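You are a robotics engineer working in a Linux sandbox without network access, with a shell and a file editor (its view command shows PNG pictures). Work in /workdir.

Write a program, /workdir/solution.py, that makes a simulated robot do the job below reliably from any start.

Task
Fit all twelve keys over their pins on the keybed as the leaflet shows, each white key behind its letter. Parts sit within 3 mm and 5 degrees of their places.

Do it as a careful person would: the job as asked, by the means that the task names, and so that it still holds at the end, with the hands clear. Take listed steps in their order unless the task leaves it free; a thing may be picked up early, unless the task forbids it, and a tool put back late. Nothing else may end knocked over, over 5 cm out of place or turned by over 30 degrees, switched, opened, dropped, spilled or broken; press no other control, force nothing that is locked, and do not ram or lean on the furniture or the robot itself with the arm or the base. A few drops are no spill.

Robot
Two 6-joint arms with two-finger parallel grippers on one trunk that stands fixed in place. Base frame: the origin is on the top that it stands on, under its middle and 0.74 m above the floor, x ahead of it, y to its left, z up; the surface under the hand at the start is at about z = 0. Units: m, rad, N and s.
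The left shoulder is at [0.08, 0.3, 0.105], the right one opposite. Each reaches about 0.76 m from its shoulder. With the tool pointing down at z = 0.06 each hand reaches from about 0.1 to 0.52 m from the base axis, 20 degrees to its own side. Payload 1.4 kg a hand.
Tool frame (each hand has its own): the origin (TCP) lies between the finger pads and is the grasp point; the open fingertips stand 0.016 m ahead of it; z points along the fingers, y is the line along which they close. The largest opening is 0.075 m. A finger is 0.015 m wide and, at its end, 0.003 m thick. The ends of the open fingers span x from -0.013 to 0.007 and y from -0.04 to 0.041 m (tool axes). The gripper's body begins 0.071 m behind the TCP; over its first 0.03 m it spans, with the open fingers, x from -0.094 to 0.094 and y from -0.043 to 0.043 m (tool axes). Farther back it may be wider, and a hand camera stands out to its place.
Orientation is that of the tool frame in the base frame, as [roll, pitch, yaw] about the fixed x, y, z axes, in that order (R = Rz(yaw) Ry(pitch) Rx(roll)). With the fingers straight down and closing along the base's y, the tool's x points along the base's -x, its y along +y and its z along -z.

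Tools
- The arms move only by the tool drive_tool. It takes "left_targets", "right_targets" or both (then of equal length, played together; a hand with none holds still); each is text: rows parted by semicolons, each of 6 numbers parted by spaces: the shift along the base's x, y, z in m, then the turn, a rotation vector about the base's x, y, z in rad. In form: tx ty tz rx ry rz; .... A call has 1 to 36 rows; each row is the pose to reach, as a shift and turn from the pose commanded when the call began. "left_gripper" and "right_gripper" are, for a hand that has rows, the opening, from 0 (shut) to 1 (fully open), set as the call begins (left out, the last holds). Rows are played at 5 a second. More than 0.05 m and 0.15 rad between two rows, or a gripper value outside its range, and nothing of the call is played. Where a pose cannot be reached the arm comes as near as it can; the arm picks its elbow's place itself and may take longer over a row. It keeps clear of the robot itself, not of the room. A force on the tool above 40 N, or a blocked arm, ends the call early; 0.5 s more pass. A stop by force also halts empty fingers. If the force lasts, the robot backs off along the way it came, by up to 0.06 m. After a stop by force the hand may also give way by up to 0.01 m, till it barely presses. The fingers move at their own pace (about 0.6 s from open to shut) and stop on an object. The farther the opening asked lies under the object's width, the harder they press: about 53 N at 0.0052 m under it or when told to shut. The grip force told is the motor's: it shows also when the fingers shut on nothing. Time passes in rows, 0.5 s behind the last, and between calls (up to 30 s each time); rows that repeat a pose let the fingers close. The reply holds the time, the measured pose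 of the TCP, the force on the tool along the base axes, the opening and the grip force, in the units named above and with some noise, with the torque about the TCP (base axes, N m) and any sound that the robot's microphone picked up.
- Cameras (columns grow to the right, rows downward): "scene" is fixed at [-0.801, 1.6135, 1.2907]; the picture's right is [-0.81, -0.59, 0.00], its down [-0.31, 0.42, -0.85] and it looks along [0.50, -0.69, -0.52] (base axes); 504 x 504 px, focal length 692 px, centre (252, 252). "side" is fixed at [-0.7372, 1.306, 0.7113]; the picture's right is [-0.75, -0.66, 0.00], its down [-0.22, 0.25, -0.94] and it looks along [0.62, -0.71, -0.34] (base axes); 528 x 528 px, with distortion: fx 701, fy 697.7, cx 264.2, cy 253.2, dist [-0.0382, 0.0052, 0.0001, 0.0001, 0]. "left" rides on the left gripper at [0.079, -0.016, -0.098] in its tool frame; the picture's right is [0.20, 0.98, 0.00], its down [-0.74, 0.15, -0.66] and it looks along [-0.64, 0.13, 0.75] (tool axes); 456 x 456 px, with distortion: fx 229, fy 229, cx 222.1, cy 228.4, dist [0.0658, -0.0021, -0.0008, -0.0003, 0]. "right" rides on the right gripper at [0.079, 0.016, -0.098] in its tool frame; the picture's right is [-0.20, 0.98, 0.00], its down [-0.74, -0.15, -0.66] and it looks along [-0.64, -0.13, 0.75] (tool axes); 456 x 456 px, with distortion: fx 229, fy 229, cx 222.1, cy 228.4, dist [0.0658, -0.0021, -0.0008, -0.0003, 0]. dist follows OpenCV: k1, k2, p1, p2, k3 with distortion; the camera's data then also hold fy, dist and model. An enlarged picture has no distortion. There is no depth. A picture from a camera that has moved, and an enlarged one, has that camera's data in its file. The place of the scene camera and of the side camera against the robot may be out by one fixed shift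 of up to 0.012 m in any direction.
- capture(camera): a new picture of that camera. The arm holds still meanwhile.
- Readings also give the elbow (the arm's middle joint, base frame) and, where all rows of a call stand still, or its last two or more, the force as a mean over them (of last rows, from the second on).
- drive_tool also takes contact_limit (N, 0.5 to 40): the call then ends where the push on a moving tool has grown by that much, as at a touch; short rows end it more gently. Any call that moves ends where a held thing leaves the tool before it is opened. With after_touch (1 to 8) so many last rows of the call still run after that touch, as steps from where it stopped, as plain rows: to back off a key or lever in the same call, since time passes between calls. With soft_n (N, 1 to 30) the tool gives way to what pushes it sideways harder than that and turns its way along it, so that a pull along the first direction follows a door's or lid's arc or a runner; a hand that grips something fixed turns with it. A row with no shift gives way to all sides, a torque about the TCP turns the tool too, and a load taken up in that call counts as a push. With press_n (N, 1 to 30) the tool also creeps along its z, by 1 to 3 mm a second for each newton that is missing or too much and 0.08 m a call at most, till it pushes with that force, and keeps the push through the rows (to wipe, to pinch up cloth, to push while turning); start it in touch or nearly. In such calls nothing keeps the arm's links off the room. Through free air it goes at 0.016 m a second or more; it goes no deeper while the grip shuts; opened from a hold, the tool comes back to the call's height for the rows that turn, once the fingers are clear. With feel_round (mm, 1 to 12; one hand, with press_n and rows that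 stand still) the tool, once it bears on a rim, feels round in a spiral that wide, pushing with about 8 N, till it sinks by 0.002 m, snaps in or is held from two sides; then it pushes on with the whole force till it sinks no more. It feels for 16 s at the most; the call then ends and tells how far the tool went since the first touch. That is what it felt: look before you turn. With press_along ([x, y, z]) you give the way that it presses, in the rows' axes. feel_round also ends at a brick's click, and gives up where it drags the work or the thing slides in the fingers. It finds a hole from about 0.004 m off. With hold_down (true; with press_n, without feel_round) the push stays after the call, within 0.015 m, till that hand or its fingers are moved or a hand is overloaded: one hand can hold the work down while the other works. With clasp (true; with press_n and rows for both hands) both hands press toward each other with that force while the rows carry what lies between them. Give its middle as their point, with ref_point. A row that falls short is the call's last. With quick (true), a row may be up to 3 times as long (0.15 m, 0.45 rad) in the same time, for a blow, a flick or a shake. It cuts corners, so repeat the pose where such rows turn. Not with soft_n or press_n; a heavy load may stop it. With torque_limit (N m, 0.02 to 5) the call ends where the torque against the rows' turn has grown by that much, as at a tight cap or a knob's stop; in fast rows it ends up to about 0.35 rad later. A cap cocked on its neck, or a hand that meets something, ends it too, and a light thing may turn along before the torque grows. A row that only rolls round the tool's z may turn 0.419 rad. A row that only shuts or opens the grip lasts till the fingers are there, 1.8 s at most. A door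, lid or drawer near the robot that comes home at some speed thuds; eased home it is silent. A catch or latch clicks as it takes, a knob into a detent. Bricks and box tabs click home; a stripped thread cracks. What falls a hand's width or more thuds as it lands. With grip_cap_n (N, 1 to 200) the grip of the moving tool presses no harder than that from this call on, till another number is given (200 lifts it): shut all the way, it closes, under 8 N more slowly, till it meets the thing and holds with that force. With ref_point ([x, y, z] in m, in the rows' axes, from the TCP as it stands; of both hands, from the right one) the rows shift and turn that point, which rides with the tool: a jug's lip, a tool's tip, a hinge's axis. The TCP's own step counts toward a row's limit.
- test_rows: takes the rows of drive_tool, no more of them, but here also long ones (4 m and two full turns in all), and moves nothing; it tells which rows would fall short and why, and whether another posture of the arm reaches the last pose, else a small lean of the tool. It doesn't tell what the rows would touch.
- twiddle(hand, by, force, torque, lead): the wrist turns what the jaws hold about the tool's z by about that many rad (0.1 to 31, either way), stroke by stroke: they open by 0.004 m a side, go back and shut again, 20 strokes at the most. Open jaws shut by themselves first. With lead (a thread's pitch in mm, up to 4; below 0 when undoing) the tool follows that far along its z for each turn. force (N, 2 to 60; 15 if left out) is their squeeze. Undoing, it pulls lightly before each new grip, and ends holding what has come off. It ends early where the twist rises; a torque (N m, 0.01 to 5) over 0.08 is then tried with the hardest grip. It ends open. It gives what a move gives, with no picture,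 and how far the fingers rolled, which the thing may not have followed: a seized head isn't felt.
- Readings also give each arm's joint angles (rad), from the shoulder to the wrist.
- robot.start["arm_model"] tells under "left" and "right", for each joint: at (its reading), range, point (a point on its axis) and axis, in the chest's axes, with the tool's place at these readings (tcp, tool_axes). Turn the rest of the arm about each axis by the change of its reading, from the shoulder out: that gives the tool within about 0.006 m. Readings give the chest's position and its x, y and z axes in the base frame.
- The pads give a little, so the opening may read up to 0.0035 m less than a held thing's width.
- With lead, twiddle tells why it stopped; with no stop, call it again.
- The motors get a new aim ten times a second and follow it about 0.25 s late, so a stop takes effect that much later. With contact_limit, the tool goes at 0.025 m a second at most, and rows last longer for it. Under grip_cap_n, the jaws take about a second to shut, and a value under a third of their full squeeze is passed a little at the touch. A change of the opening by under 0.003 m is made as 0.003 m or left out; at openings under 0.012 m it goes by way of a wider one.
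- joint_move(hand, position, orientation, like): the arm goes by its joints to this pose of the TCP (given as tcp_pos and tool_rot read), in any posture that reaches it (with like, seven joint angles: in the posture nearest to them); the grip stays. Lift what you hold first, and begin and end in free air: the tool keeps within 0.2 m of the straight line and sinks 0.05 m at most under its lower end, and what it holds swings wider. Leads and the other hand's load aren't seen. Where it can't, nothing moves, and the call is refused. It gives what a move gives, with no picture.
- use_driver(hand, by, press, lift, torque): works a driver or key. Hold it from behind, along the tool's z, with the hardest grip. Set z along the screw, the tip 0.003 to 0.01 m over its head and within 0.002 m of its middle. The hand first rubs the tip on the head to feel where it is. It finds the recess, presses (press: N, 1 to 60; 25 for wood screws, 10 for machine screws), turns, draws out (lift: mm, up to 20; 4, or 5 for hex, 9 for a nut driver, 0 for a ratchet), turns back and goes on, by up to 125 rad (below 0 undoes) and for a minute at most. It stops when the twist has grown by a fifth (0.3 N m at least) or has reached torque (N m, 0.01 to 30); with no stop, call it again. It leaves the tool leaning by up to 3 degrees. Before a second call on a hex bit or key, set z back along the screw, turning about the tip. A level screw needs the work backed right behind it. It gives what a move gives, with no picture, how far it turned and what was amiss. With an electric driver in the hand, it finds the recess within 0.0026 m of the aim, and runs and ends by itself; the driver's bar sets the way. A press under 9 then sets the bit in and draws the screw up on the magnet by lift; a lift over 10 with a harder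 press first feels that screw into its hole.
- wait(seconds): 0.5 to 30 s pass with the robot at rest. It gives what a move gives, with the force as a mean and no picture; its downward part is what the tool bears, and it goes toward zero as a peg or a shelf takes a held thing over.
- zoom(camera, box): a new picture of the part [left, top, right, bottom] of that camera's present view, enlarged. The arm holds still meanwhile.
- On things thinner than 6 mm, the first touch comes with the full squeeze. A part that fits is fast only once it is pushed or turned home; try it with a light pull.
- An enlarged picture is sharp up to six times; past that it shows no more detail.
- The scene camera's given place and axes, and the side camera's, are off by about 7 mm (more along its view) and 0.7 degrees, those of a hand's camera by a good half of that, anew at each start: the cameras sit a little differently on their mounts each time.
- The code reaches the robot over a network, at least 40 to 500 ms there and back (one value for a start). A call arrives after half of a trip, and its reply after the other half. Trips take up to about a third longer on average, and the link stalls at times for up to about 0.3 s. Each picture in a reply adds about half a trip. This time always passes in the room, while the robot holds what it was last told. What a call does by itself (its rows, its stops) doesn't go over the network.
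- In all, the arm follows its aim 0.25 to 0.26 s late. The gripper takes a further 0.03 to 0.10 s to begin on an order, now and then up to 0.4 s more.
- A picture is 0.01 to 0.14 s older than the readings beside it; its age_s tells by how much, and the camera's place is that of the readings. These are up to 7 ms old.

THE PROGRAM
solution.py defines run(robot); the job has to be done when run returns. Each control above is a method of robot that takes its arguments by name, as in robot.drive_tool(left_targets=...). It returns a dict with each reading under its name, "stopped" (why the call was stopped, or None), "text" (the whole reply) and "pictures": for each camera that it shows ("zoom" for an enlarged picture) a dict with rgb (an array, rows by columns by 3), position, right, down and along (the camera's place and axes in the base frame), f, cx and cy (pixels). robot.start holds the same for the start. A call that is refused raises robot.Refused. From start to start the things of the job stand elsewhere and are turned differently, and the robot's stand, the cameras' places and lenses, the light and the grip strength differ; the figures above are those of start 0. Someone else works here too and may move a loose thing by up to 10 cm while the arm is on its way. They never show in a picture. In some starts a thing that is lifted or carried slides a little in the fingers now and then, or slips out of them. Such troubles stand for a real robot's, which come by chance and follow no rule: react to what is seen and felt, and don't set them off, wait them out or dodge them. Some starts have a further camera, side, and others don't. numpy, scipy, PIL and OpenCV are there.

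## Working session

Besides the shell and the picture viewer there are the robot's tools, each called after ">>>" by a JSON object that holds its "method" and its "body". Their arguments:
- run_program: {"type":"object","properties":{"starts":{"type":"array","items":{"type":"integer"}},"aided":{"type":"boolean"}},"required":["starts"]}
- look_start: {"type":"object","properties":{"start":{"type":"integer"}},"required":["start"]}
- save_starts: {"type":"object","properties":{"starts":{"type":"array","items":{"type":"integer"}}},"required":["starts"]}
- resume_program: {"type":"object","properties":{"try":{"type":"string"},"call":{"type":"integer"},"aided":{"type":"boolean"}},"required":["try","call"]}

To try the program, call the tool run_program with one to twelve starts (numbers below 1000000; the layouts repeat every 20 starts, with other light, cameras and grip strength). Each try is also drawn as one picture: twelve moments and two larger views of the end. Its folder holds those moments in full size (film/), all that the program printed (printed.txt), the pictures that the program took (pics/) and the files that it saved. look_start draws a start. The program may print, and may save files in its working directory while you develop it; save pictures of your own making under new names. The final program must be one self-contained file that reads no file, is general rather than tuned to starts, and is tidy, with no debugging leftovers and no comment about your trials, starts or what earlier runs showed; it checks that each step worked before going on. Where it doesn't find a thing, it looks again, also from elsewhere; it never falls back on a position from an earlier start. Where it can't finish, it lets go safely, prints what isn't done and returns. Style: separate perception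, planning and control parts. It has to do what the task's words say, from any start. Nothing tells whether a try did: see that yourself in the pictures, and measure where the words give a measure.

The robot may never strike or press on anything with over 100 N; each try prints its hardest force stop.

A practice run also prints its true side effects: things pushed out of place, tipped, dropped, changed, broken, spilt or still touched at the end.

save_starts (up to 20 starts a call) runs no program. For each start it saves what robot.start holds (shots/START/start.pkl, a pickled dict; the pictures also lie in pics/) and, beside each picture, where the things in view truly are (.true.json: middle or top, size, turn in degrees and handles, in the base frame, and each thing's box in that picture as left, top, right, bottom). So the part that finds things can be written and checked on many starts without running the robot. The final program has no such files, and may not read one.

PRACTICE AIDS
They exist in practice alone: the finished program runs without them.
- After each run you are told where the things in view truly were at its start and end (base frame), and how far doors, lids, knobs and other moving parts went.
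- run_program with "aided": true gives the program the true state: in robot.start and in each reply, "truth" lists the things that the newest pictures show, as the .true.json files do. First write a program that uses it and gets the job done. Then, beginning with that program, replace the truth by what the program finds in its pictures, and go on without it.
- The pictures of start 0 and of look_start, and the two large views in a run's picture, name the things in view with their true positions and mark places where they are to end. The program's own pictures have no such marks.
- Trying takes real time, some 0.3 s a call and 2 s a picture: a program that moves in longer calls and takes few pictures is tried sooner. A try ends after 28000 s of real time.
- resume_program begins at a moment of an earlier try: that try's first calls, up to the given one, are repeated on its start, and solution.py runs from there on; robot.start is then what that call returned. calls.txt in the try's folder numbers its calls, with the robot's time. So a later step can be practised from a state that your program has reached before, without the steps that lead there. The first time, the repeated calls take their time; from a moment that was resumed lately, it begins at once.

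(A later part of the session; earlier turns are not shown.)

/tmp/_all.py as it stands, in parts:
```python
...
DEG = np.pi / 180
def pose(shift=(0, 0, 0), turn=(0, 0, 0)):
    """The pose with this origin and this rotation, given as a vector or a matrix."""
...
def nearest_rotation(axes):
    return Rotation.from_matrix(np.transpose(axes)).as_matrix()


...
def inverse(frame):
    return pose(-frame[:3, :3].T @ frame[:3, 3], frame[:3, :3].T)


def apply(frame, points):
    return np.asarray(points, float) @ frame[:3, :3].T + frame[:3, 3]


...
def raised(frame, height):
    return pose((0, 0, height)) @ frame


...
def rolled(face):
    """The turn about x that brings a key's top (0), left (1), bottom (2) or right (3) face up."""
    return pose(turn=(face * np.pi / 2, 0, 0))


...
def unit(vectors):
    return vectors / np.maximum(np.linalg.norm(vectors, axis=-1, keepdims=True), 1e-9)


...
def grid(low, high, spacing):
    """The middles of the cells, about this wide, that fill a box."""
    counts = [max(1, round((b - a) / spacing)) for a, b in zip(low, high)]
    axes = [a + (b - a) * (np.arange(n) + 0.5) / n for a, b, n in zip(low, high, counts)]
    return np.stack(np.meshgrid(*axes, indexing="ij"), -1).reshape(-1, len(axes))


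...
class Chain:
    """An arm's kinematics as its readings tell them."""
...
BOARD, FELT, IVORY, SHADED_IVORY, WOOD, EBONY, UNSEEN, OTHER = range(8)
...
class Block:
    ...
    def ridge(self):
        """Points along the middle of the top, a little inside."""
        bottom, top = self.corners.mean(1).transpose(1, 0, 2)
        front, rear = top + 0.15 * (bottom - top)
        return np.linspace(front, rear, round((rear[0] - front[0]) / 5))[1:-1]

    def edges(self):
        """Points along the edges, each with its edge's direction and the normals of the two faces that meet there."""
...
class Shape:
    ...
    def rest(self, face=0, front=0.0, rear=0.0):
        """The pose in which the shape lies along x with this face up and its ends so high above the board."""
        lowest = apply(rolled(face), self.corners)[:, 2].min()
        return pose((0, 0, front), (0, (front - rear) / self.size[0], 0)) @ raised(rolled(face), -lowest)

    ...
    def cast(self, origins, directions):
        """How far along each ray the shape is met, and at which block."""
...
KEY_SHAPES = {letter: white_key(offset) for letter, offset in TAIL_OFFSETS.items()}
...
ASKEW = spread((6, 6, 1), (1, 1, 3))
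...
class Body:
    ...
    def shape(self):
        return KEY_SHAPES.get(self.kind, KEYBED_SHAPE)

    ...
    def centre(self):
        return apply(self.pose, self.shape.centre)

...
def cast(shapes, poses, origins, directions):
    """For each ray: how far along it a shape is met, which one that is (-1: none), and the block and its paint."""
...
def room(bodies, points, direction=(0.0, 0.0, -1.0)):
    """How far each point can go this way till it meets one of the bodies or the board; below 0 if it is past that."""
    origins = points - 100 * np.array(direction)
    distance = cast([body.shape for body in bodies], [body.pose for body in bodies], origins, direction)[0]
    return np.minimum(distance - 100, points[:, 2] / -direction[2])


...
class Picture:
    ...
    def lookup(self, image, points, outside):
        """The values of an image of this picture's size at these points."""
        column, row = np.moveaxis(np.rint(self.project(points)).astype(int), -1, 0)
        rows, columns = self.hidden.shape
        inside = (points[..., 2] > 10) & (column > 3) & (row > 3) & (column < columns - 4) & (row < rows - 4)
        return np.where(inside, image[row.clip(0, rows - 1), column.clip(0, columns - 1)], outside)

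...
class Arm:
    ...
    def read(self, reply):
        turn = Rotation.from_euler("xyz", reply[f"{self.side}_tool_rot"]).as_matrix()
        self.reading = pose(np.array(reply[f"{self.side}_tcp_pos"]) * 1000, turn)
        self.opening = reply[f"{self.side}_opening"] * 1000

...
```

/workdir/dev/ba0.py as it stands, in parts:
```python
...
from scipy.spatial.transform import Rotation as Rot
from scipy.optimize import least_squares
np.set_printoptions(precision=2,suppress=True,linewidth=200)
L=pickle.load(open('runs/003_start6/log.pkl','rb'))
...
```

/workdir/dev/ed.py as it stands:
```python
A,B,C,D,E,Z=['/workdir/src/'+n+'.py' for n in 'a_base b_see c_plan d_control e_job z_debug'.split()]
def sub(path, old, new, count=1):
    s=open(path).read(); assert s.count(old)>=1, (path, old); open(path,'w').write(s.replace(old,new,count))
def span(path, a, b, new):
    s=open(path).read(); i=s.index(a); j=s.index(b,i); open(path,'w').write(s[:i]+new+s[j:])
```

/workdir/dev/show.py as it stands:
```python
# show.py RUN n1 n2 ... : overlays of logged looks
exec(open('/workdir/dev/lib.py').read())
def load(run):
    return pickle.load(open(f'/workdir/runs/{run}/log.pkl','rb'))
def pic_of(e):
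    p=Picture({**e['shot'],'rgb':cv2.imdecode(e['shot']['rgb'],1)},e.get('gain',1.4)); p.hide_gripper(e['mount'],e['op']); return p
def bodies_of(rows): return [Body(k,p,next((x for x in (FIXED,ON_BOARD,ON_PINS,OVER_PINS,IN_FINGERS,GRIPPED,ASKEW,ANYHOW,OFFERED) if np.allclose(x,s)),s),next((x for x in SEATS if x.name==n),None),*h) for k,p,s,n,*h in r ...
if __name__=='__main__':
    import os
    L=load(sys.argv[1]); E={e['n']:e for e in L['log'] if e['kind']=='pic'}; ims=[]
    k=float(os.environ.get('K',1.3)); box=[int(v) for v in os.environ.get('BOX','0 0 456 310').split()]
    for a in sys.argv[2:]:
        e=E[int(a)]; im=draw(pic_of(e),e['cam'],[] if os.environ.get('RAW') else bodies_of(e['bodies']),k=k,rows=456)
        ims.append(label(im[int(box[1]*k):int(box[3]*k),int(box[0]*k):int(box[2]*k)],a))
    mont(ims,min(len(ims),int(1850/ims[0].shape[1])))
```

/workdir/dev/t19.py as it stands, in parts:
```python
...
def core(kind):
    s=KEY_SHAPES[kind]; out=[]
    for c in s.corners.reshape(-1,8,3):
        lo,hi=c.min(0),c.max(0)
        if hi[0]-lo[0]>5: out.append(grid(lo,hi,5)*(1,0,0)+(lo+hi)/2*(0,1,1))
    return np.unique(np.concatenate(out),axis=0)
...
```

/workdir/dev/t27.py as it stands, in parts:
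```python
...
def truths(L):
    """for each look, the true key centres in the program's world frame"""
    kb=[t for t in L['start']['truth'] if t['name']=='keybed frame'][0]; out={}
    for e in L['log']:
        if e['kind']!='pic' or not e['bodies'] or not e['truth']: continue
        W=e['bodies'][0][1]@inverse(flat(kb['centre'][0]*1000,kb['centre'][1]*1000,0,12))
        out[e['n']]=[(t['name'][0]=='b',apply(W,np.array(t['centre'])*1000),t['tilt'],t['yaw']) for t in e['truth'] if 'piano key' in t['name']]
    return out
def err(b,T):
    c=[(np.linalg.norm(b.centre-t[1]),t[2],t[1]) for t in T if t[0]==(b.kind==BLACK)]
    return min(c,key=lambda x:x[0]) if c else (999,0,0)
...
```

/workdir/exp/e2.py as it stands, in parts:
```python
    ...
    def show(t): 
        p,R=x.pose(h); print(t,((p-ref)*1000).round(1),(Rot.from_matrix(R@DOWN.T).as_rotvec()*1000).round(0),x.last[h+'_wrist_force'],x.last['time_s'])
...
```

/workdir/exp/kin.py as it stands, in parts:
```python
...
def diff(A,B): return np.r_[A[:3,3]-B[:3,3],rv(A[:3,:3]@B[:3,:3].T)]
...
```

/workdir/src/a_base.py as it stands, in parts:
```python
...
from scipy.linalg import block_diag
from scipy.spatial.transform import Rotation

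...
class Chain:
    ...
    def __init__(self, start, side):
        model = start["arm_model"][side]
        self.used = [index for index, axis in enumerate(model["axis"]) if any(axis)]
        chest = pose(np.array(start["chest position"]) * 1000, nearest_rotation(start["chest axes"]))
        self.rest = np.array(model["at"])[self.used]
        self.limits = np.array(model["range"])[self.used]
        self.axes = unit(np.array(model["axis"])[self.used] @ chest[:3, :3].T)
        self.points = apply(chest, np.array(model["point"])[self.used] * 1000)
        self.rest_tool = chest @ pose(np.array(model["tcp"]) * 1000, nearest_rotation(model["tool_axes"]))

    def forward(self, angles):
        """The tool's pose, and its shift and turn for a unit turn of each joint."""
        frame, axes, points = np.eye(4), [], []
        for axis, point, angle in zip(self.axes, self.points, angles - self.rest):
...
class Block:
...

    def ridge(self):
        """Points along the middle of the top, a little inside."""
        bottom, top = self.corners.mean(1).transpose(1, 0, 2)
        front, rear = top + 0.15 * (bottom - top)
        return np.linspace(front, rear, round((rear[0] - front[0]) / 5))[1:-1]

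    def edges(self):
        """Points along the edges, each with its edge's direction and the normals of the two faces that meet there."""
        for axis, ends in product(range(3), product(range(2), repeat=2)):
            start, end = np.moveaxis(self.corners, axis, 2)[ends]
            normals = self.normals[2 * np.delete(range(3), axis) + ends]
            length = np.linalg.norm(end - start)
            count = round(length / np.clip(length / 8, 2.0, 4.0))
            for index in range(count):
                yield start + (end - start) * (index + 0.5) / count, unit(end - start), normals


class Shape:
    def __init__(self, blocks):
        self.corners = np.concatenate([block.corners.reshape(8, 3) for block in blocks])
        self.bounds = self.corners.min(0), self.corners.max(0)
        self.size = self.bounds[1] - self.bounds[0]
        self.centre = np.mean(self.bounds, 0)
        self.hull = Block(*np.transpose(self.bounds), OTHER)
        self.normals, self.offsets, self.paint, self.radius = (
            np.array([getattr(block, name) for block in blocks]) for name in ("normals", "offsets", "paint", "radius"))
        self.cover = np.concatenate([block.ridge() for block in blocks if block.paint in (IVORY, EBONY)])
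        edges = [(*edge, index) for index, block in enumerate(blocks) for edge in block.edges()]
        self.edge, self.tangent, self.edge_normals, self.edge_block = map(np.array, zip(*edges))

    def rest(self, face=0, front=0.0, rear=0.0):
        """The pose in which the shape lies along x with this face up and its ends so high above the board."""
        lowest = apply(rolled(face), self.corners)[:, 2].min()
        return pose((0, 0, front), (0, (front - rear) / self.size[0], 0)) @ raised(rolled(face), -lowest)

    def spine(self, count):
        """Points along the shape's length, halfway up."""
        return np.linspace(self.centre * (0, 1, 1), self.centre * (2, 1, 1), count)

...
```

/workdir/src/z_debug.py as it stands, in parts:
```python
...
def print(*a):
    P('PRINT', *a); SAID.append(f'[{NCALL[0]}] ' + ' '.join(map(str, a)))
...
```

```bash
cd /workdir; cat dev/lib.py | head -40; cat > dev/t29.py <<'EOF'
# paint features of newly admitted keys
exec(open('dev/t27.py').read().split("if __name__=='__main__':\n  for r")[0])
def feats(p,cam,key,known):
    pts=np.vstack([grid(c.min(0)+(0,1.5,1.5),c.max(0)-(0,1.5,1.5),4) for c in key.shape.corners.reshape(-1,8,3) if np.ptp(c,axis=0).min()>3])
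    fr=inverse(cam)@key.pose; pts=apply(fr,pts)
    d1,_,_,own=cast([key.shape],[fr],np.zeros(3),pts); own[own==SHADED_IVORY]=IVORY
    d0,_,_,back=cast([b.shape for b in known],[b.pose if b.held else inverse(cam)@b.pose for b in known],np.zeros(3),pts); back[back==SHADED_IVORY]=IVORY
    s=p.lookup(p.paints,pts,UNSEEN); vis=(d1<d0)&(s!=UNSEEN)
    ok=(s==own); new=ok&(s!=back); wrong=~ok&np.isin(s,(BOARD,FELT,IVORY,WOOD))&~((own==EBONY)&(s==BOARD))
    wood=vis&(own==WOOD)
    gaps=room([b for b in known if not b.held],apply(key.pose,key.shape.edge)); fr_=key.shape.edge[:,0]<key.shape.centre[0]
    return vis.mean(),ok[vis].mean(),new[vis].mean(),wrong[vis].mean(),new[wood].mean(),gaps[fr_].min(),gaps[~fr_].min()
if __name__=='__main__':
  rows=[]
  for r in sys.argv[1:]:
    L=load(r); TT=truths(L)
    for e in L['log']:
        if e['kind']!='pic' or e['n'] not in TT or e['n']<40: continue
        B=bodies_of(e['bodies']); P0=bodies_of(e['prior'])
        for b in B[1:]:
            if b.loose and b.slack is ASKEW and e['ntemp'] and not any(p.kind==b.kind and np.linalg.norm(p.centre-b.centre)<12 for p in P0):
                d,tilt,c=err(b,TT[e['n']]); f=feats(pic_of(e),e['cam'],b,[x for x in B if x is not b])
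                rows.append((d,'%s:%d %s^%d z%.0f t%d d%.0f'%(r[9:],e['n'],b.kind[:2],b.face,b.centre[2],tilt,d),f))
  for d,s,f in sorted(rows): print('%-28s vis %.2f ok %.2f new %.2f wrong %.2f wood %.2f gaps %.0f %.0f'%(s,*f))
EOF
python dev/t29.py 018_start25 018_start10{0,1,2,3,4,5} 018_start120 2>&1 | grep -v Warn
```

```text
import pickle,sys,time,glob
src=''.join(open(f).read() for f in sorted(glob.glob('/workdir/src/[a-y]_*.py')))
open('/tmp/_all.py','w').write(src)
exec(compile(src,'/tmp/_all.py','exec'))
np.set_printoptions(precision=2,suppress=True,linewidth=220)
def toolpose(r,h): return pose(np.array(r[h+'_tcp_pos'])*1000,Rotation.from_euler('xyz',r[h+'_tool_rot']).as_matrix())
def campose(d): return pose(np.array(d['position'])*1000,Rotation.from_matrix(np.array([d['right'],d['down'],d['along']]).T).as_matrix())
def degs(t): return t*[1,1,1,1/DEG,1/DEG,1/DEG]
def draw(pic,camera,bodies,poses=None,k=2,rows=340):
    im=cv2.resize((pic.rgb*.85).clip(0,255).astype(np.uint8)[:,:,::-1],None,fx=k,fy=k,interpolation=cv2.INTER_CUBIC)
    if bodies:
        P=[(poses or {}).get(b,b.pose) for b in bodies]; P=[p if b.held else inverse(camera)@p for b,p in zip(bodies,P)]
        o,l,t,w,_e,c,_=expected_edges(pic,[b.shape for b in bodies],P,len(P))
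        if len(o):
            pts=np.array([apply(P[i],x) for i,x in zip(o,l)]); e=pic.find_edges(pts,t,w,c,2); m=e.misses(pts)
            for q,r in zip(pic.project(pts),m): cv2.circle(im,tuple((((q+.5)*k-.5)*16).astype(int)),int(10*min(k,3.5)),(0,255,0) if abs(r)<.5 else (0,255,255) if abs(r)<1.2 else (0,0,255),-1,cv2.LINE_AA,4)
    cs,_=cv2.findContours(cv2.resize(np.uint8(pic.hidden),None,fx=k,fy=k),cv2.RETR_LIST,cv2.CHAIN_APPROX_NONE); cv2.drawContours(im,cs,-1,(255,0,255),1)
    return im[:int(rows*k)]
def mont(ims,cols,path='/workdir/pics/m.png'):
    ims=list(ims); ims+=[ims[0]*0]*(-len(ims)%cols)
    cv2.imwrite(path,np.vstack([np.hstack(ims[i:i+cols]) for i in range(0,len(ims),cols)]))
def label(im,t):
    im=np.ascontiguousarray(im); cv2.putText(im,t,(4,im.shape[0]-6),0,.55,(0,255,255),2); return im
  return vis.mean(),ok[vis].mean(),new[vis].mean(),wrong[vis].mean(),new[wood].mean(),gaps[fr_].min(),gaps[~fr_].min()
  ret = ret.dtype.type(ret / rcount)
102:272 A^0 z30 t14 d0       vis 1.00 ok 0.94 new 0.94 wrong 0.01 wood 0.91 gaps 0 2
103:60 C^0 z46 t0 d0         vis 0.99 ok 0.91 new 0.91 wrong 0.04 wood 0.84 gaps 0 1
25:971 E^2 z10 t180 d0       vis 1.00 ok 1.00 new 1.00 wrong 0.00 wood 1.00 gaps -0 -0
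102:207 F^0 z32 t0 d0        vis 1.00 ok 0.97 new 0.83 wrong 0.01 wood 0.70 gaps 1 0
25:399 F^0 z32 t0 d0         vis 1.00 ok 0.87 new 0.87 wrong 0.10 wood 0.74 gaps -0 0
25:422 F^0 z32 t0 d0         vis 1.00 ok 0.90 new 0.90 wrong 0.07 wood 0.80 gaps -0 0
120:193 F^0 z46 t28 d1       vis 1.00 ok 0.96 new 0.73 wrong 0.01 wood 0.93 gaps 0 2
103:206 F^0 z44 t2 d1        vis 1.00 ok 0.95 new 0.95 wrong 0.01 wood 0.99 gaps 0 0
25:605 A^0 z37 t5 d1         vis 0.93 ok 0.97 new 0.97 wrong 0.00 wood 0.99 gaps 2 1
25:496 A^1 z28 t87 d1        vis 1.00 ok 0.92 new 0.92 wrong 0.02 wood 0.98 gaps -1 1
104:240 F^3 z43 t58 d1       vis 1.00 ok 0.94 new 0.94 wrong 0.04 wood 0.88 gaps 1 11
25:660 bl^0 z52 t0 d1        vis 0.99 ok 1.00 new 1.00 wrong 0.00 wood 1.00 gaps 1 1
120:229 F^0 z47 t28 d1       vis 1.00 ok 0.98 new 0.83 wrong 0.00 wood 0.82 gaps 0 2
103:139 D^0 z32 t0 d1        vis 0.95 ok 0.87 new 0.87 wrong 0.05 wood 0.67 gaps -1 1
104:342 G^0 z37 t24 d1       vis 1.00 ok 0.95 new 0.95 wrong 0.03 wood 0.95 gaps 1 2
25:872 E^2 z9 t180 d1        vis 1.00 ok 1.00 new 1.00 wrong 0.00 wood 1.00 gaps -2 -1
102:232 G^0 z32 t0 d1        vis 1.00 ok 0.93 new 0.93 wrong 0.02 wood 0.90 gaps -1 0
105:269 B^3 z9 t90 d1        vis 1.00 ok 0.75 new 0.75 wrong 0.07 wood 0.98 gaps -0 -0
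104:312 G^0 z38 t23 d1       vis 1.00 ok 0.96 new 0.96 wrong 0.02 wood 0.95 gaps 1 2
25:310 F^3 z12 t90 d1        vis 1.00 ok 0.95 new 0.95 wrong 0.05 wood 0.95 gaps 0 -0
104:271 F^0 z30 t14 d1       vis 1.00 ok 0.95 new 0.95 wrong 0.00 wood 0.98 gaps -0 1
104:1045 B^1 z35 t89 d1      vis 1.00 ok 0.88 new 0.87 wrong 0.01 wood 0.99 gaps -1 2
25:641 bl^1 z15 t130 d1      vis 0.99 ok 1.00 new 1.00 wrong 0.00 wood 1.00 gaps 1 1
25:1004 E^2 z11 t180 d1      vis 1.00 ok 1.00 new 1.00 wrong 0.00 wood 1.00 gaps 1 -8
102:729 bl^0 z48 t31 d1      vis 1.00 ok 0.99 new 0.68 wrong 0.01 wood 0.46 gaps -2 3
25:209 E^2 z10 t180 d1       vis 1.00 ok 0.99 new 0.99 wrong 0.00 wood 1.00 gaps -1 -0
25:172 E^2 z9 t180 d1        vis 1.00 ok 1.00 new 1.00 wrong 0.00 wood 1.00 gaps -1 -0
105:449 bl^3 z31 t94 d1      vis 1.00 ok 0.88 new 0.87 wrong 0.11 wood 1.00 gaps -0 0
100:84 C^3 z24 t89 d1        vis 1.00 ok 0.99 new 0.86 wrong 0.01 wood 0.86 gaps 0 0
25:481 A^0 z22 t9 d1         vis 1.00 ok 0.96 new 0.96 wrong 0.00 wood 0.99 gaps -0 13
103:359 A^0 z29 t14 d1       vis 1.00 ok 0.96 new 0.96 wrong 0.00 wood 0.99 gaps -0 1
102:296 A^0 z53 t0 d1        vis 1.00 ok 0.89 new 0.34 wrong 0.08 wood 0.46 gaps 1 1
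105:388 bl^3 z32 t94 d1      vis 0.99 ok 1.00 new 0.96 wrong 0.00 wood 0.99 gaps -1 -0
25:714 bl^3 z7 t90 d1        vis 0.38 ok 0.99 new 0.99 wrong 0.00 wood 1.00 gaps -54 -63
25:838 E^2 z9 t180 d1        vis 1.00 ok 1.00 new 1.00 wrong 0.00 wood 1.00 gaps -2 -1
100:54 C^3 z11 t90 d1        vis 1.00 ok 1.00 new 1.00 wrong 0.00 wood 1.00 gaps -0 -0
104:950 E^0 z48 t34 d1       vis 1.00 ok 0.96 new 0.80 wrong 0.00 wood 0.68 gaps -7 1
101:451 bl^3 z7 t90 d1       vis 0.99 ok 0.99 new 0.99 wrong 0.00 wood 1.00 gaps 1 1
104:995 E^0 z49 t33 d1       vis 1.00 ok 0.95 new 0.70 wrong 0.00 wood 0.82 gaps -7 3
101:122 D^1 z36 t76 d1       vis 1.00 ok 1.00 new 1.00 wrong 0.00 wood 1.00 gaps 4 1
105:507 bl^0 z15 t0 d2       vis 0.99 ok 0.95 new 0.95 wrong 0.00 wood 1.00 gaps -1 -1
101:416 bl^3 z21 t90 d2      vis 0.02 ok 1.00 new 0.00 wrong 0.00 wood 0.00 gaps -32 -22
105:473 bl^3 z33 t94 d2      vis 0.99 ok 1.00 new 0.95 wrong 0.00 wood 0.98 gaps 1 3
104:145 E^1 z10 t90 d2       vis 1.00 ok 0.96 new 0.96 wrong 0.01 wood 0.99 gaps -3 -1
101:317 B^0 z31 t0 d2        vis 1.00 ok 0.72 new 0.72 wrong 0.05 wood 0.45 gaps -22 -0
105:551 bl^3 z7 t90 d2       vis 0.00 ok nan new nan wrong nan wood nan gaps -20 -18
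104:809 E^1 z43 t100 d2      vis 1.00 ok 0.98 new 0.91 wrong 0.02 wood 0.90 gaps -2 5
103:283 F^1 z9 t90 d2        vis 1.00 ok 1.00 new 1.00 wrong 0.00 wood 1.00 gaps -0 2
105:428 bl^3 z32 t95 d2      vis 0.99 ok 1.00 new 0.97 wrong 0.00 wood 1.00 gaps -0 4
101:375 bl^0 z38 t0 d2       vis 1.00 ok 0.99 new 0.60 wrong 0.00 wood 0.86 gaps -18 -18
102:663 bl^1 z48 t90 d3      vis 1.00 ok 0.99 new 0.92 wrong 0.01 wood 0.89 gaps 0 1
105:352 bl^1 z46 t90 d3      vis 0.99 ok 1.00 new 0.77 wrong 0.00 wood 0.66 gaps -4 -2
104:746 E^1 z9 t90 d3        vis 1.00 ok 0.91 new 0.91 wrong 0.03 wood 0.99 gaps -4 -2
104:330 E^1 z9 t90 d3        vis 1.00 ok 0.90 new 0.89 wrong 0.03 wood 0.98 gaps -4 -3
120:403 bl^1 z45 t90 d4      vis 0.99 ok 1.00 new 0.80 wrong 0.00 wood 0.69 gaps -3 -3
25:1017 bl^1 z9 t90 d4       vis 0.99 ok 1.00 new 1.00 wrong 0.00 wood 1.00 gaps 4 1
103:224 F^2 z10 t90 d4       vis 0.96 ok 0.98 new 0.93 wrong 0.02 wood 0.93 gaps 1 -2
105:703 bl^3 z48 t52 d4      vis 0.99 ok 1.00 new 0.37 wrong 0.00 wood 0.55 gaps -7 -1
104:126 E^1 z14 t90 d5       vis 1.00 ok 0.97 new 0.97 wrong 0.03 wood 0.97 gaps -8 2
25:992 bl^1 z2 t90 d5        vis 1.00 ok 1.00 new 1.00 wrong 0.00 wood 1.00 gaps -4 -3
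105:243 B^3 z10 t90 d6       vis 1.00 ok 0.91 new 0.91 wrong 0.08 wood 0.92 gaps -2 3
103:257 F^1 z12 t90 d7       vis 1.00 ok 0.92 new 0.90 wrong 0.07 wood 0.91 gaps 3 5
105:551 bl^3 z13 t90 d8      vis 0.99 ok 0.97 new 0.00 wrong 0.02 wood 0.00 gaps -7 -9
104:763 E^2 z18 t180 d8      vis 1.00 ok 0.99 new 0.99 wrong 0.00 wood 0.99 gaps -1 8
101:604 bl^0 z21 t0 d8       vis 0.34 ok 0.95 new 0.95 wrong 0.05 wood 1.00 gaps 6 -2
102:636 bl^0 z37 t0 d8       vis 1.00 ok 0.94 new 0.32 wrong 0.02 wood 0.12 gaps -18 -25
25:265 F^2 z30 t0 d9         vis 1.00 ok 0.43 new 0.43 wrong 0.50 wood 0.43 gaps -2 0
100:67 C^1 z32 t89 d9        vis 1.00 ok 0.93 new 0.81 wrong 0.03 wood 0.81 gaps 4 -15
101:416 bl^3 z31 t90 d10     vis 0.98 ok 0.95 new 0.00 wrong 0.05 wood 0.00 gaps -2 -13
104:786 E^3 z43 t110 d13     vis 1.00 ok 1.00 new 0.86 wrong 0.00 wood 0.86 gaps 13 -7
104:230 F^3 z31 t58 d16      vis 0.92 ok 1.00 new 0.95 wrong 0.00 wood 0.95 gaps -40 1
120:522 bl^0 z31 t0 d17      vis 1.00 ok 0.84 new 0.84 wrong 0.04 wood 0.00 gaps 18 -8
25:556 A^2 z51 t32 d18       vis 1.00 ok 0.79 new 0.79 wrong 0.21 wood 0.79 gaps -3 9
25:825 bl^0 z35 t0 d21       vis 0.62 ok 0.77 new 0.30 wrong 0.00 wood 0.05 gaps -23 -21
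25:825 bl^2 z28 t0 d23       vis 0.99 ok 0.79 new 0.00 wrong 0.00 wood 0.00 gaps -35 -43
104:675 B^1 z33 t0 d24       vis 0.93 ok 0.61 new 0.42 wrong 0.15 wood 0.42 gaps -35 -25
25:269 E^1 z30 t0 d25        vis 0.82 ok 0.67 new 0.00 wrong 0.20 wood 0.00 gaps 17 -26
104:429 B^3 z34 t0 d31       vis 0.84 ok 0.71 new 0.09 wrong 0.13 wood 0.08 gaps -2 -2
105:562 bl^2 z34 t90 d33     vis 1.00 ok 1.00 new 0.00 wrong 0.00 wood 0.00 gaps -11 8
25:855 E^3 z45 t180 d36      vis 1.00 ok 0.86 new 0.86 wrong 0.08 wood 0.86 gaps 11 42
104:1060 B^3 z28 t0 d38      vis 0.81 ok 0.97 new 0.77 wrong 0.00 wood 0.77 gaps -37 -27
25:714 bl^2 z46 t90 d45      vis 1.00 ok 0.78 new 0.00 wrong 0.20 wood 0.00 gaps 18 11
102:504 bl^3 z46 t0 d46      vis 0.96 ok 0.85 new 0.13 wrong 0.13 wood 0.08 gaps -0 0
104:523 B^3 z32 t0 d48       vis 0.78 ok 0.87 new 0.68 wrong 0.00 wood 0.68 gaps -31 -18
104:633 B^3 z29 t0 d49       vis 0.73 ok 0.91 new 0.67 wrong 0.00 wood 0.67 gaps -32 -20
101:451 bl^0 z42 t0 d49      vis 0.97 ok 0.98 new 0.98 wrong 0.00 wood 0.95 gaps 12 26
120:583 bl^0 z33 t0 d58      vis 0.44 ok 0.60 new 0.37 wrong 0.32 wood 0.25 gaps -35 -22
103:229 F^2 z41 t0 d61       vis 0.73 ok 0.49 new 0.00 wrong 0.49 wood 0.00 gaps -39 13
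25:240 E^2 z26 t180 d64      vis 0.59 ok 0.76 new 0.01 wrong 0.00 wood 0.01 gaps -9 -22
25:834 bl^2 z42 t0 d73       vis 1.00 ok 0.95 new 0.01 wrong 0.03 wood 0.01 gaps -7 -18
104:588 bl^2 z38 t0 d80      vis 1.00 ok 1.00 new 1.00 wrong 0.00 wood 1.00 gaps 20 22
104:557 bl^2 z18 t0 d81      vis 0.99 ok 1.00 new 1.00 wrong 0.00 wood 1.00 gaps 3 -3
104:572 bl^2 z3 t0 d85       vis 1.00 ok 0.97 new 0.97 wrong 0.00 wood 0.97 gaps -13 -13
25:762 bl^2 z38 t130 d119    vis 0.99 ok 0.86 new 0.86 wrong 0.06 wood 0.86 gaps 21 22
```

```bash
cd /workdir; for r in runs/018_*; do echo $r; grep -h "PRINT" $r/log.txt | grep -v DROP | awk '{n=$1; $1=""; $2=""; if($0!=p){printf "%s%s |", n, substr($0,1,48)}; p=$0}'; echo; done
```

```text
runs/018_start100
52  Key C: the key has slipped from the fingers. |81  Key C: the key doesn't look as expected. |106  Key C: a place is out of reach. |106  Key D: a place is out of reach. |106  Key E: a place is out of reach. |106  Key F: a place is out of reach. |106  Key G: a place is out of reach. |106  Key A: a place is out of reach. |106  Key B: a place is out of reach. |106  Key C sharp: a place is out of reach. |106  Key D sharp: a place is out of reach. |106  Key F sharp: a place is out of reach. |106  Key G sharp: a place is out of reach. |106  Key A sharp: a place is out of reach. |106  CRASH Setback('a place is out of reach') |106  Stopping early: a place is out of reach. |106  Not done: the keys C, D, E, F, G, A, B, C shar |
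runs/018_start101
69  Key D: the key has slipped from the fingers. |137  gripped D (5.5 0.1 -0.6 5.5 0.2 -1.3) |140  slid D (-2.5 -0.6 -0.4 -2.5 -3.2 -0.4) |174  Key D: the key has slipped from the fingers. |309  Key B: the key has slipped from the fingers. |317  Key B: no hand can bring the key to its seat. |362  Key D sharp: the key has slipped from the fing |432  Key D sharp: the hand doesn't settle at the ke |446  Key D sharp: the place for the key isn't free. |449  Key D sharp: the key has slipped from the fing |467  Key D sharp: the hand doesn't settle at the ke |512  Key D sharp: the key has slipped from the fing |592  Key B: no hand can bring the key to its seat. |617  gripped black (3.2 0.7 -5.6 3.6 0.8 2.3) |657  Not done: the keys B aren't fitted. |
runs/018_start102
71  Key D: the key has slipped from the fingers. |180  Key F: the key has slipped from the fingers. |207  Key F: no hand can bring the key to its seat. |225  Key G: the key has slipped from the fingers. |270  Key A: the key has slipped from the fingers. |482  Key A sharp: the key has slipped from the fing |508  Key A sharp: the key doesn't look as expected. |645  gripped black (-9.5 -0.2 -3.5 -9.4 -0.9 -1.9) |648  Key A sharp: the key has slipped from the fing |770  Key F: no hand can bring the key to its seat. |781  Not done: the keys F aren't fitted. |
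runs/018_start103
48  Key C: the key has slipped from the fingers. |135  Key D: the key has slipped from the fingers. |204  Key F: the key has slipped from the fingers. |227  Key F: the key doesn't look as expected. |296  Key F: the key has slipped from the fingers. |357  Key A: the key has slipped from the fingers. |550  All twelve keys are fitted. |
runs/018_start104
118  Key E: the key has slipped from the fingers. |132  Key E: the key doesn't look as expected. |160  Key E: the hand doesn't settle at the key. |160  Key E: no hand can bring the key to its seat. |172  Key F: the key has slipped from the fingers. |234  Key F: the key doesn't look as expected. |267  Key F: the key has slipped from the fingers. |308  Key G: the key has slipped from the fingers. |408  Key B: the key has slipped from the fingers. |429  Key B: no hand can bring the key to its seat. |481  Key D sharp: the left arm didn't get through. |495  Key F sharp: the key has slipped from the fing |555  Key G sharp: the key has slipped from the fing |570  Key G sharp: the fingers didn't shut on the ke |722  Key E: the hand doesn't settle at the key. |727  Key E: the key doesn't look as expected. |757  Key E: the key has slipped from the fingers. |795  Key E: the key doesn't look as expected. |818  gripped E (-5.1 -15.9 -0.0 3.8 26.4 0.5) |821  slid E (-1.7 15.8 -0.2 3.7 -26.3 -1.2) |890  gripped E (0.6 -0.0 2.2 1.0 0.7 12.2) |919  Key E: the key doesn't go over its pins. |946  Key E: the key has slipped from the fingers. |990  Key E: the key doesn't look as expected. |1006  gripped E (-2.6 0.1 -3.0 -2.1 -0.3 8.6) |1009  slid E (-0.2 -0.3 6.0 0.1 0.3 -3.1) |1058  Key B: the key has slipped from the fingers. |1060  Key B: no hand can bring the key to its seat. |1087  Not done: the keys E, B, D sharp aren't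 fitted |
runs/018_start105
72  Key D: the key has slipped from the fingers. |192  Key A: the key has slipped from the fingers. |235  Key B: the key has slipped from the fingers. |258  Key B: the hand doesn't settle at the key. |263  Key B: the key doesn't look as expected. |340  Key C sharp: the key has slipped from the fing |363  slid black (-3.0 0.7 0.3 -2.9 3.5 0.1) |377  Key C sharp: the key has slipped from the fing |404  Key C sharp: the hand doesn't settle at the ke |413  gripped black (-7.1 -2.6 0.4 -7.1 -4.7 0.4) |417  Key C sharp: the key has slipped from the fing |547  Key D sharp: the key has slipped from the fing |557  Key D sharp: the key doesn't look as expected. |562  Key D sharp: no hand can bring the key to its  |562  Key F sharp: no hand can bring the key to its  |600  Key A sharp: the key has slipped from the fing |672  Key A sharp: the key doesn't go over its pins. |695  Key A sharp: the key has slipped from the fing |703  Key A sharp: no hand can bring the key to its  |709  Key D sharp: no hand can bring the key to its  |709  Key F sharp: no hand can bring the key to its  |709  Key A sharp: no hand can bring the key to its  |716  Not done: the keys D sharp, F sharp, A sharp a |
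runs/018_start120
73  Key D: the key has slipped from the fingers. |106  gripped D (1.1 0.6 -1.0 1.6 -0.2 10.3) |169  Key F: the key isn't where it was. |185  Key F: the key has slipped from the fingers. |260  slid G (-0.0 0.4 -1.6 -0.0 0.4 -3.8) |321  Key B: the key has slipped from the fingers. |385  Key D sharp: the key has slipped from the fing |412  slid black (1.2 -0.1 0.1 1.2 -2.6 0.2) |520  Key F sharp: the key has slipped from the fing |522  Key F sharp: no hand can bring the key to its  |522  Key G sharp: no hand can bring the key to its  |522  Key A sharp: no hand can bring the key to its  |560  Key F sharp: the key has slipped from the fing |583  Key F sharp: no hand can bring the key to its  |583  Key G sharp: no hand can bring the key to its  |583  Key A sharp: no hand can bring the key to its  |589  Not done: the keys F sharp, G sharp, A sharp a |
runs/018_start25
83  Key D: the key has slipped from the fingers. |164  Key E: the key has slipped from the fingers. |187  Key E: the hand doesn't settle at the key. |190  Key E: the key isn't where it was. |224  Key E: the hand doesn't settle at the key. |231  Key E: the key doesn't look as expected. |240  Key E: no hand can bring the key to its seat. |260  Key F: the key has slipped from the fingers. |278  gripped F (-1.9 -0.8 4.6 -1.7 -0.5 -2.8) |281  slid F (-0.5 -0.1 -2.6 -0.5 0.2 0.9) |395  Key F: the key has slipped from the fingers. |479  Key A: the key has slipped from the fingers. |506  slid A (1.8 -0.8 -0.2 1.8 -0.8 -0.3) |534  Key A: the key has slipped from the fingers. |559  Key A: the right arm didn't get through. |583  gripped B (-2.0 0.1 5.5 -1.3 -0.1 -7.9) |591  Key B: the key isn't in the fingers as it was. |594  Key B: a call was refused (row 1 steps farther |639  Key D sharp: the key has slipped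 from the fing |641  Key D sharp: no hand can bring the key to its  |641  Key F sharp: no hand can bring the key to its  |641  Key G sharp: no hand can bring the key to its  |655  Key A sharp: the key has slipped from the fing |707  Key A sharp: the key doesn't go over its pins. |711  Key A sharp: the key has slipped from the fing |808  gripped black (-1.1 0.0 9.7 -0.5 0.2 0.1) |815  Key A sharp: the key doesn't go over its pins. |819  Key A sharp: the key has slipped from the fing |825  Key A sharp: no hand can bring the key to its  |842  Key E: the key doesn't look as expected. |861  Key E: the key isn't where it was. |887  Key E: the hand doesn't settle at the key. |918  Key E: no hand can bring the key to its seat. |990  Key D sharp: the fingers didn't shut on the ke |1014  Key D sharp: the key has slipped from the fing |1030  gripped black (-4.9 0.0 -0.3 -4.8 2.8 -0.1) |1032  slid black (0.1 -3.1 0.1 0.2 0.8 0.2) |1049  Key D sharp: no hand can bring the key to its  |1049  Key F sharp: no hand can bring the key to its  |1049  Key G sharp: no hand can bring the key to its  |1049  Key A sharp: no hand can bring the key to its  |1057  Not done: the keys E, B, D sharp, F sharp, G s |
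```

```bash
cd /workdir; cat > /tmp/p.py <<'EOF'
exec(open('/workdir/dev/ed.py').read())
sub(A,"from scipy.spatial.transform import Rotation","from scipy.optimize import least_squares\nfrom scipy.spatial.transform import Rotation")
sub(A,'''        self.rest_tool = chest @ pose(np.array(model["tcp"]) * 1000, nearest_rotation(model["tool_axes"]))
''','''        self.rest_tool = chest @ pose(np.array(model["tcp"]) * 1000, nearest_rotation(model["tool_axes"]))
        # The elbow is kept a little bent.
        upper_arm, forearm = unit(np.cross(np.diff(self.points[1:4], axis=0), self.axes[2]))
        self.limits[2, 0] = self.rest[2] - np.arccos(upper_arm @ forearm) + 0.25
''')
span(A,"    def ridge(self):","    def edges(self):",'''    def core(self):
        """Points that fill the block, off its faces; none if it is only a coat."""
        low, high = self.corners.min((0, 1, 2)) + 1.5, self.corners.max((0, 1, 2)) - 1.5
        return grid(low, high, 4.0) if (low < high).all() else np.empty((0, 3))

''')
sub(A,"        self.cover = np.concatenate([block.ridge() for block in blocks if block.paint in (IVORY, EBONY)])\n","        self.core = np.concatenate([block.core() for block in blocks])\n")
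span(A,"        lowest = apply(rolled(face), self.corners)","    def spine",'''        turns = [pose(turn=(0, pitch * DEG, 0)) @ rolled(face) for pitch in np.linspace(-6, 6, 49)]
        ways = [raised(turn, -apply(turn, self.corners)[:, 2].min()) for turn in turns]
        lowest = min(ways, key=lambda frame: apply(frame, self.centre)[2])
        return pose((0, 0, front), (0, (front - rear) / self.size[0], 0)) @ lowest

''')
EOF
python /tmp/p.py; cat > /tmp/q.py <<'EOF'
exec(open('/workdir/dev/show.py').read().split("if __name__")[0])
L=load('016_start13'); c=Chain(L['start'],'left'); print(c.limits,c.rest,c.points,c.axes)
for k in KEY_SHAPES:
    print(k,len(KEY_SHAPES[k].core),[round(np.degrees(np.arcsin(KEY_SHAPES[k].rest(f)[2,0])),2) for f in range(4)])
for r in sorted(glob.glob('runs/01[56]_*')):
    try: L=load(r[5:])
    except Exception as x: print(r,'old'); continue
    a=np.array([e['angles'] for e in L['log'] if e['kind']=='pic']); print(r,a.min(0),a.max(0))
EOF
python /tmp/q.py
```

```text
[[-2.58  3.02]
 [-1.54  2.06]
 [ 0.49  3.05]
 [-1.54  1.54]
 [ 0.03  3.11]
 [-2.06  2.06]] [0.01 0.45 1.35 1.36 1.57 0.01] [[ 60.2 299.8  64. ]
 [ 80.2 299.7 104.9]
 [194.6 299.  342.9]
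 [446.8 297.5 345.4]
 [484.6 297.3 270.5]
 [444.4 297.5 236.1]] [[ 0.    0.   -1.  ]
 [ 0.01  1.    0.  ]
 [ 0.01  1.    0.  ]
 [ 0.01  1.    0.  ]
 [ 1.   -0.01 -0.02]
 [ 0.02  0.    1.  ]]
C 444 [np.float64(0.0), np.float64(-4.75), np.float64(0.0), np.float64(0.0)]
D 444 [np.float64(0.0), np.float64(-2.5), np.float64(0.0), np.float64(-2.5)]
E 444 [np.float64(0.0), np.float64(0.0), np.float64(0.0), np.float64(-4.75)]
F 444 [np.float64(0.0), np.float64(-4.75), np.float64(0.0), np.float64(0.0)]
G 444 [np.float64(0.0), np.float64(-3.25), np.float64(0.0), np.float64(-1.5)]
A 444 [np.float64(0.0), np.float64(-1.5), np.float64(0.0), np.float64(-3.25)]
B 444 [np.float64(0.0), np.float64(0.0), np.float64(0.0), np.float64(-4.75)]
black 350 [np.float64(0.0), np.float64(0.0), np.float64(0.0), np.float64(0.0)]
runs/015_start13 [-0.08 -0.44  0.77  0.97  1.42 -1.52] [0.93 0.75 2.17 1.37 1.66 0.56]
runs/015_start14 [-0.06 -0.42  0.66  0.77  1.04 -1.63] [1.   0.88 2.47 1.43 2.01 1.13]
runs/015_start15 [-0.08 -0.45  0.61  0.88  1.25 -1.63] [1.02 0.9  2.49 1.42 1.86 1.07]
runs/015_start17 [-0.08 -0.52  0.59  0.85  1.24 -1.65] [1.04 0.89 2.51 1.37 1.85 1.06]
runs/015_start18 [-0.06 -0.56  0.57  0.77  1.01 -1.67] [1.22 0.93 2.52 1.46 1.99 1.17]
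runs/015_start19 [-0.06 -0.5   0.57  0.86  1.23 -1.58] [1.04 0.91 2.51 1.41 1.84 1.07]
runs/015_start20 [-0.34 -0.41  0.65  0.8   1.04 -1.83] [1.1  0.83 2.47 1.48 2.02 1.11]
runs/015_start21 [-0.05 -0.54  0.58  0.77  1.02 -1.6 ] [1.06 0.92 2.52 1.45 2.   1.05]
runs/015_start22 [-0.04 -0.32  1.41  1.22  1.54 -0.  ] [0.7  0.36 2.09 1.28 1.59 0.27]
runs/015_start23 [-0.04 -0.42  0.65  0.81  1.13 -1.59] [1.18 0.88 2.47 1.42 1.92 1.18]
runs/015_start24 [-0.11 -0.44  0.63  0.87  1.25 -1.67] [1.02 0.89 2.4  1.45 1.87 1.06]
runs/015_start6 [-0.09 -0.47  0.76  0.82  1.24 -1.6 ] [1.02 0.8  2.5  1.41 1.85 1.59]
runs/016_start13 [-0.12 -0.46  0.73  0.82  1.22 -1.56] [1.18 0.82 2.48 1.42 1.84 1.92]
runs/016_start22 [-0.12 -0.45  0.61  0.89  1.21 -1.68] [1.15 0.9  2.48 1.44 1.83 1.99]
runs/016_start23 [-0.1  -0.42  0.65  0.88  1.24 -1.65] [1.16 0.88 2.47 1.43 1.86 1.98]
runs/016_start25 [-0.36 -0.44  0.71  0.92  1.18 -1.87] [1.2  0.84 2.48 1.44 1.64 1.96]
runs/016_start40 [-0.43 -0.43  0.49  0.84  1.14 -1.85] [1.2  0.91 2.47 1.46 1.88 1.94]
runs/016_start6 [-0.12 -0.47  0.73  0.82  1.23 -1.64] [1.21 0.82 2.49 1.41 1.85 1.94]
```

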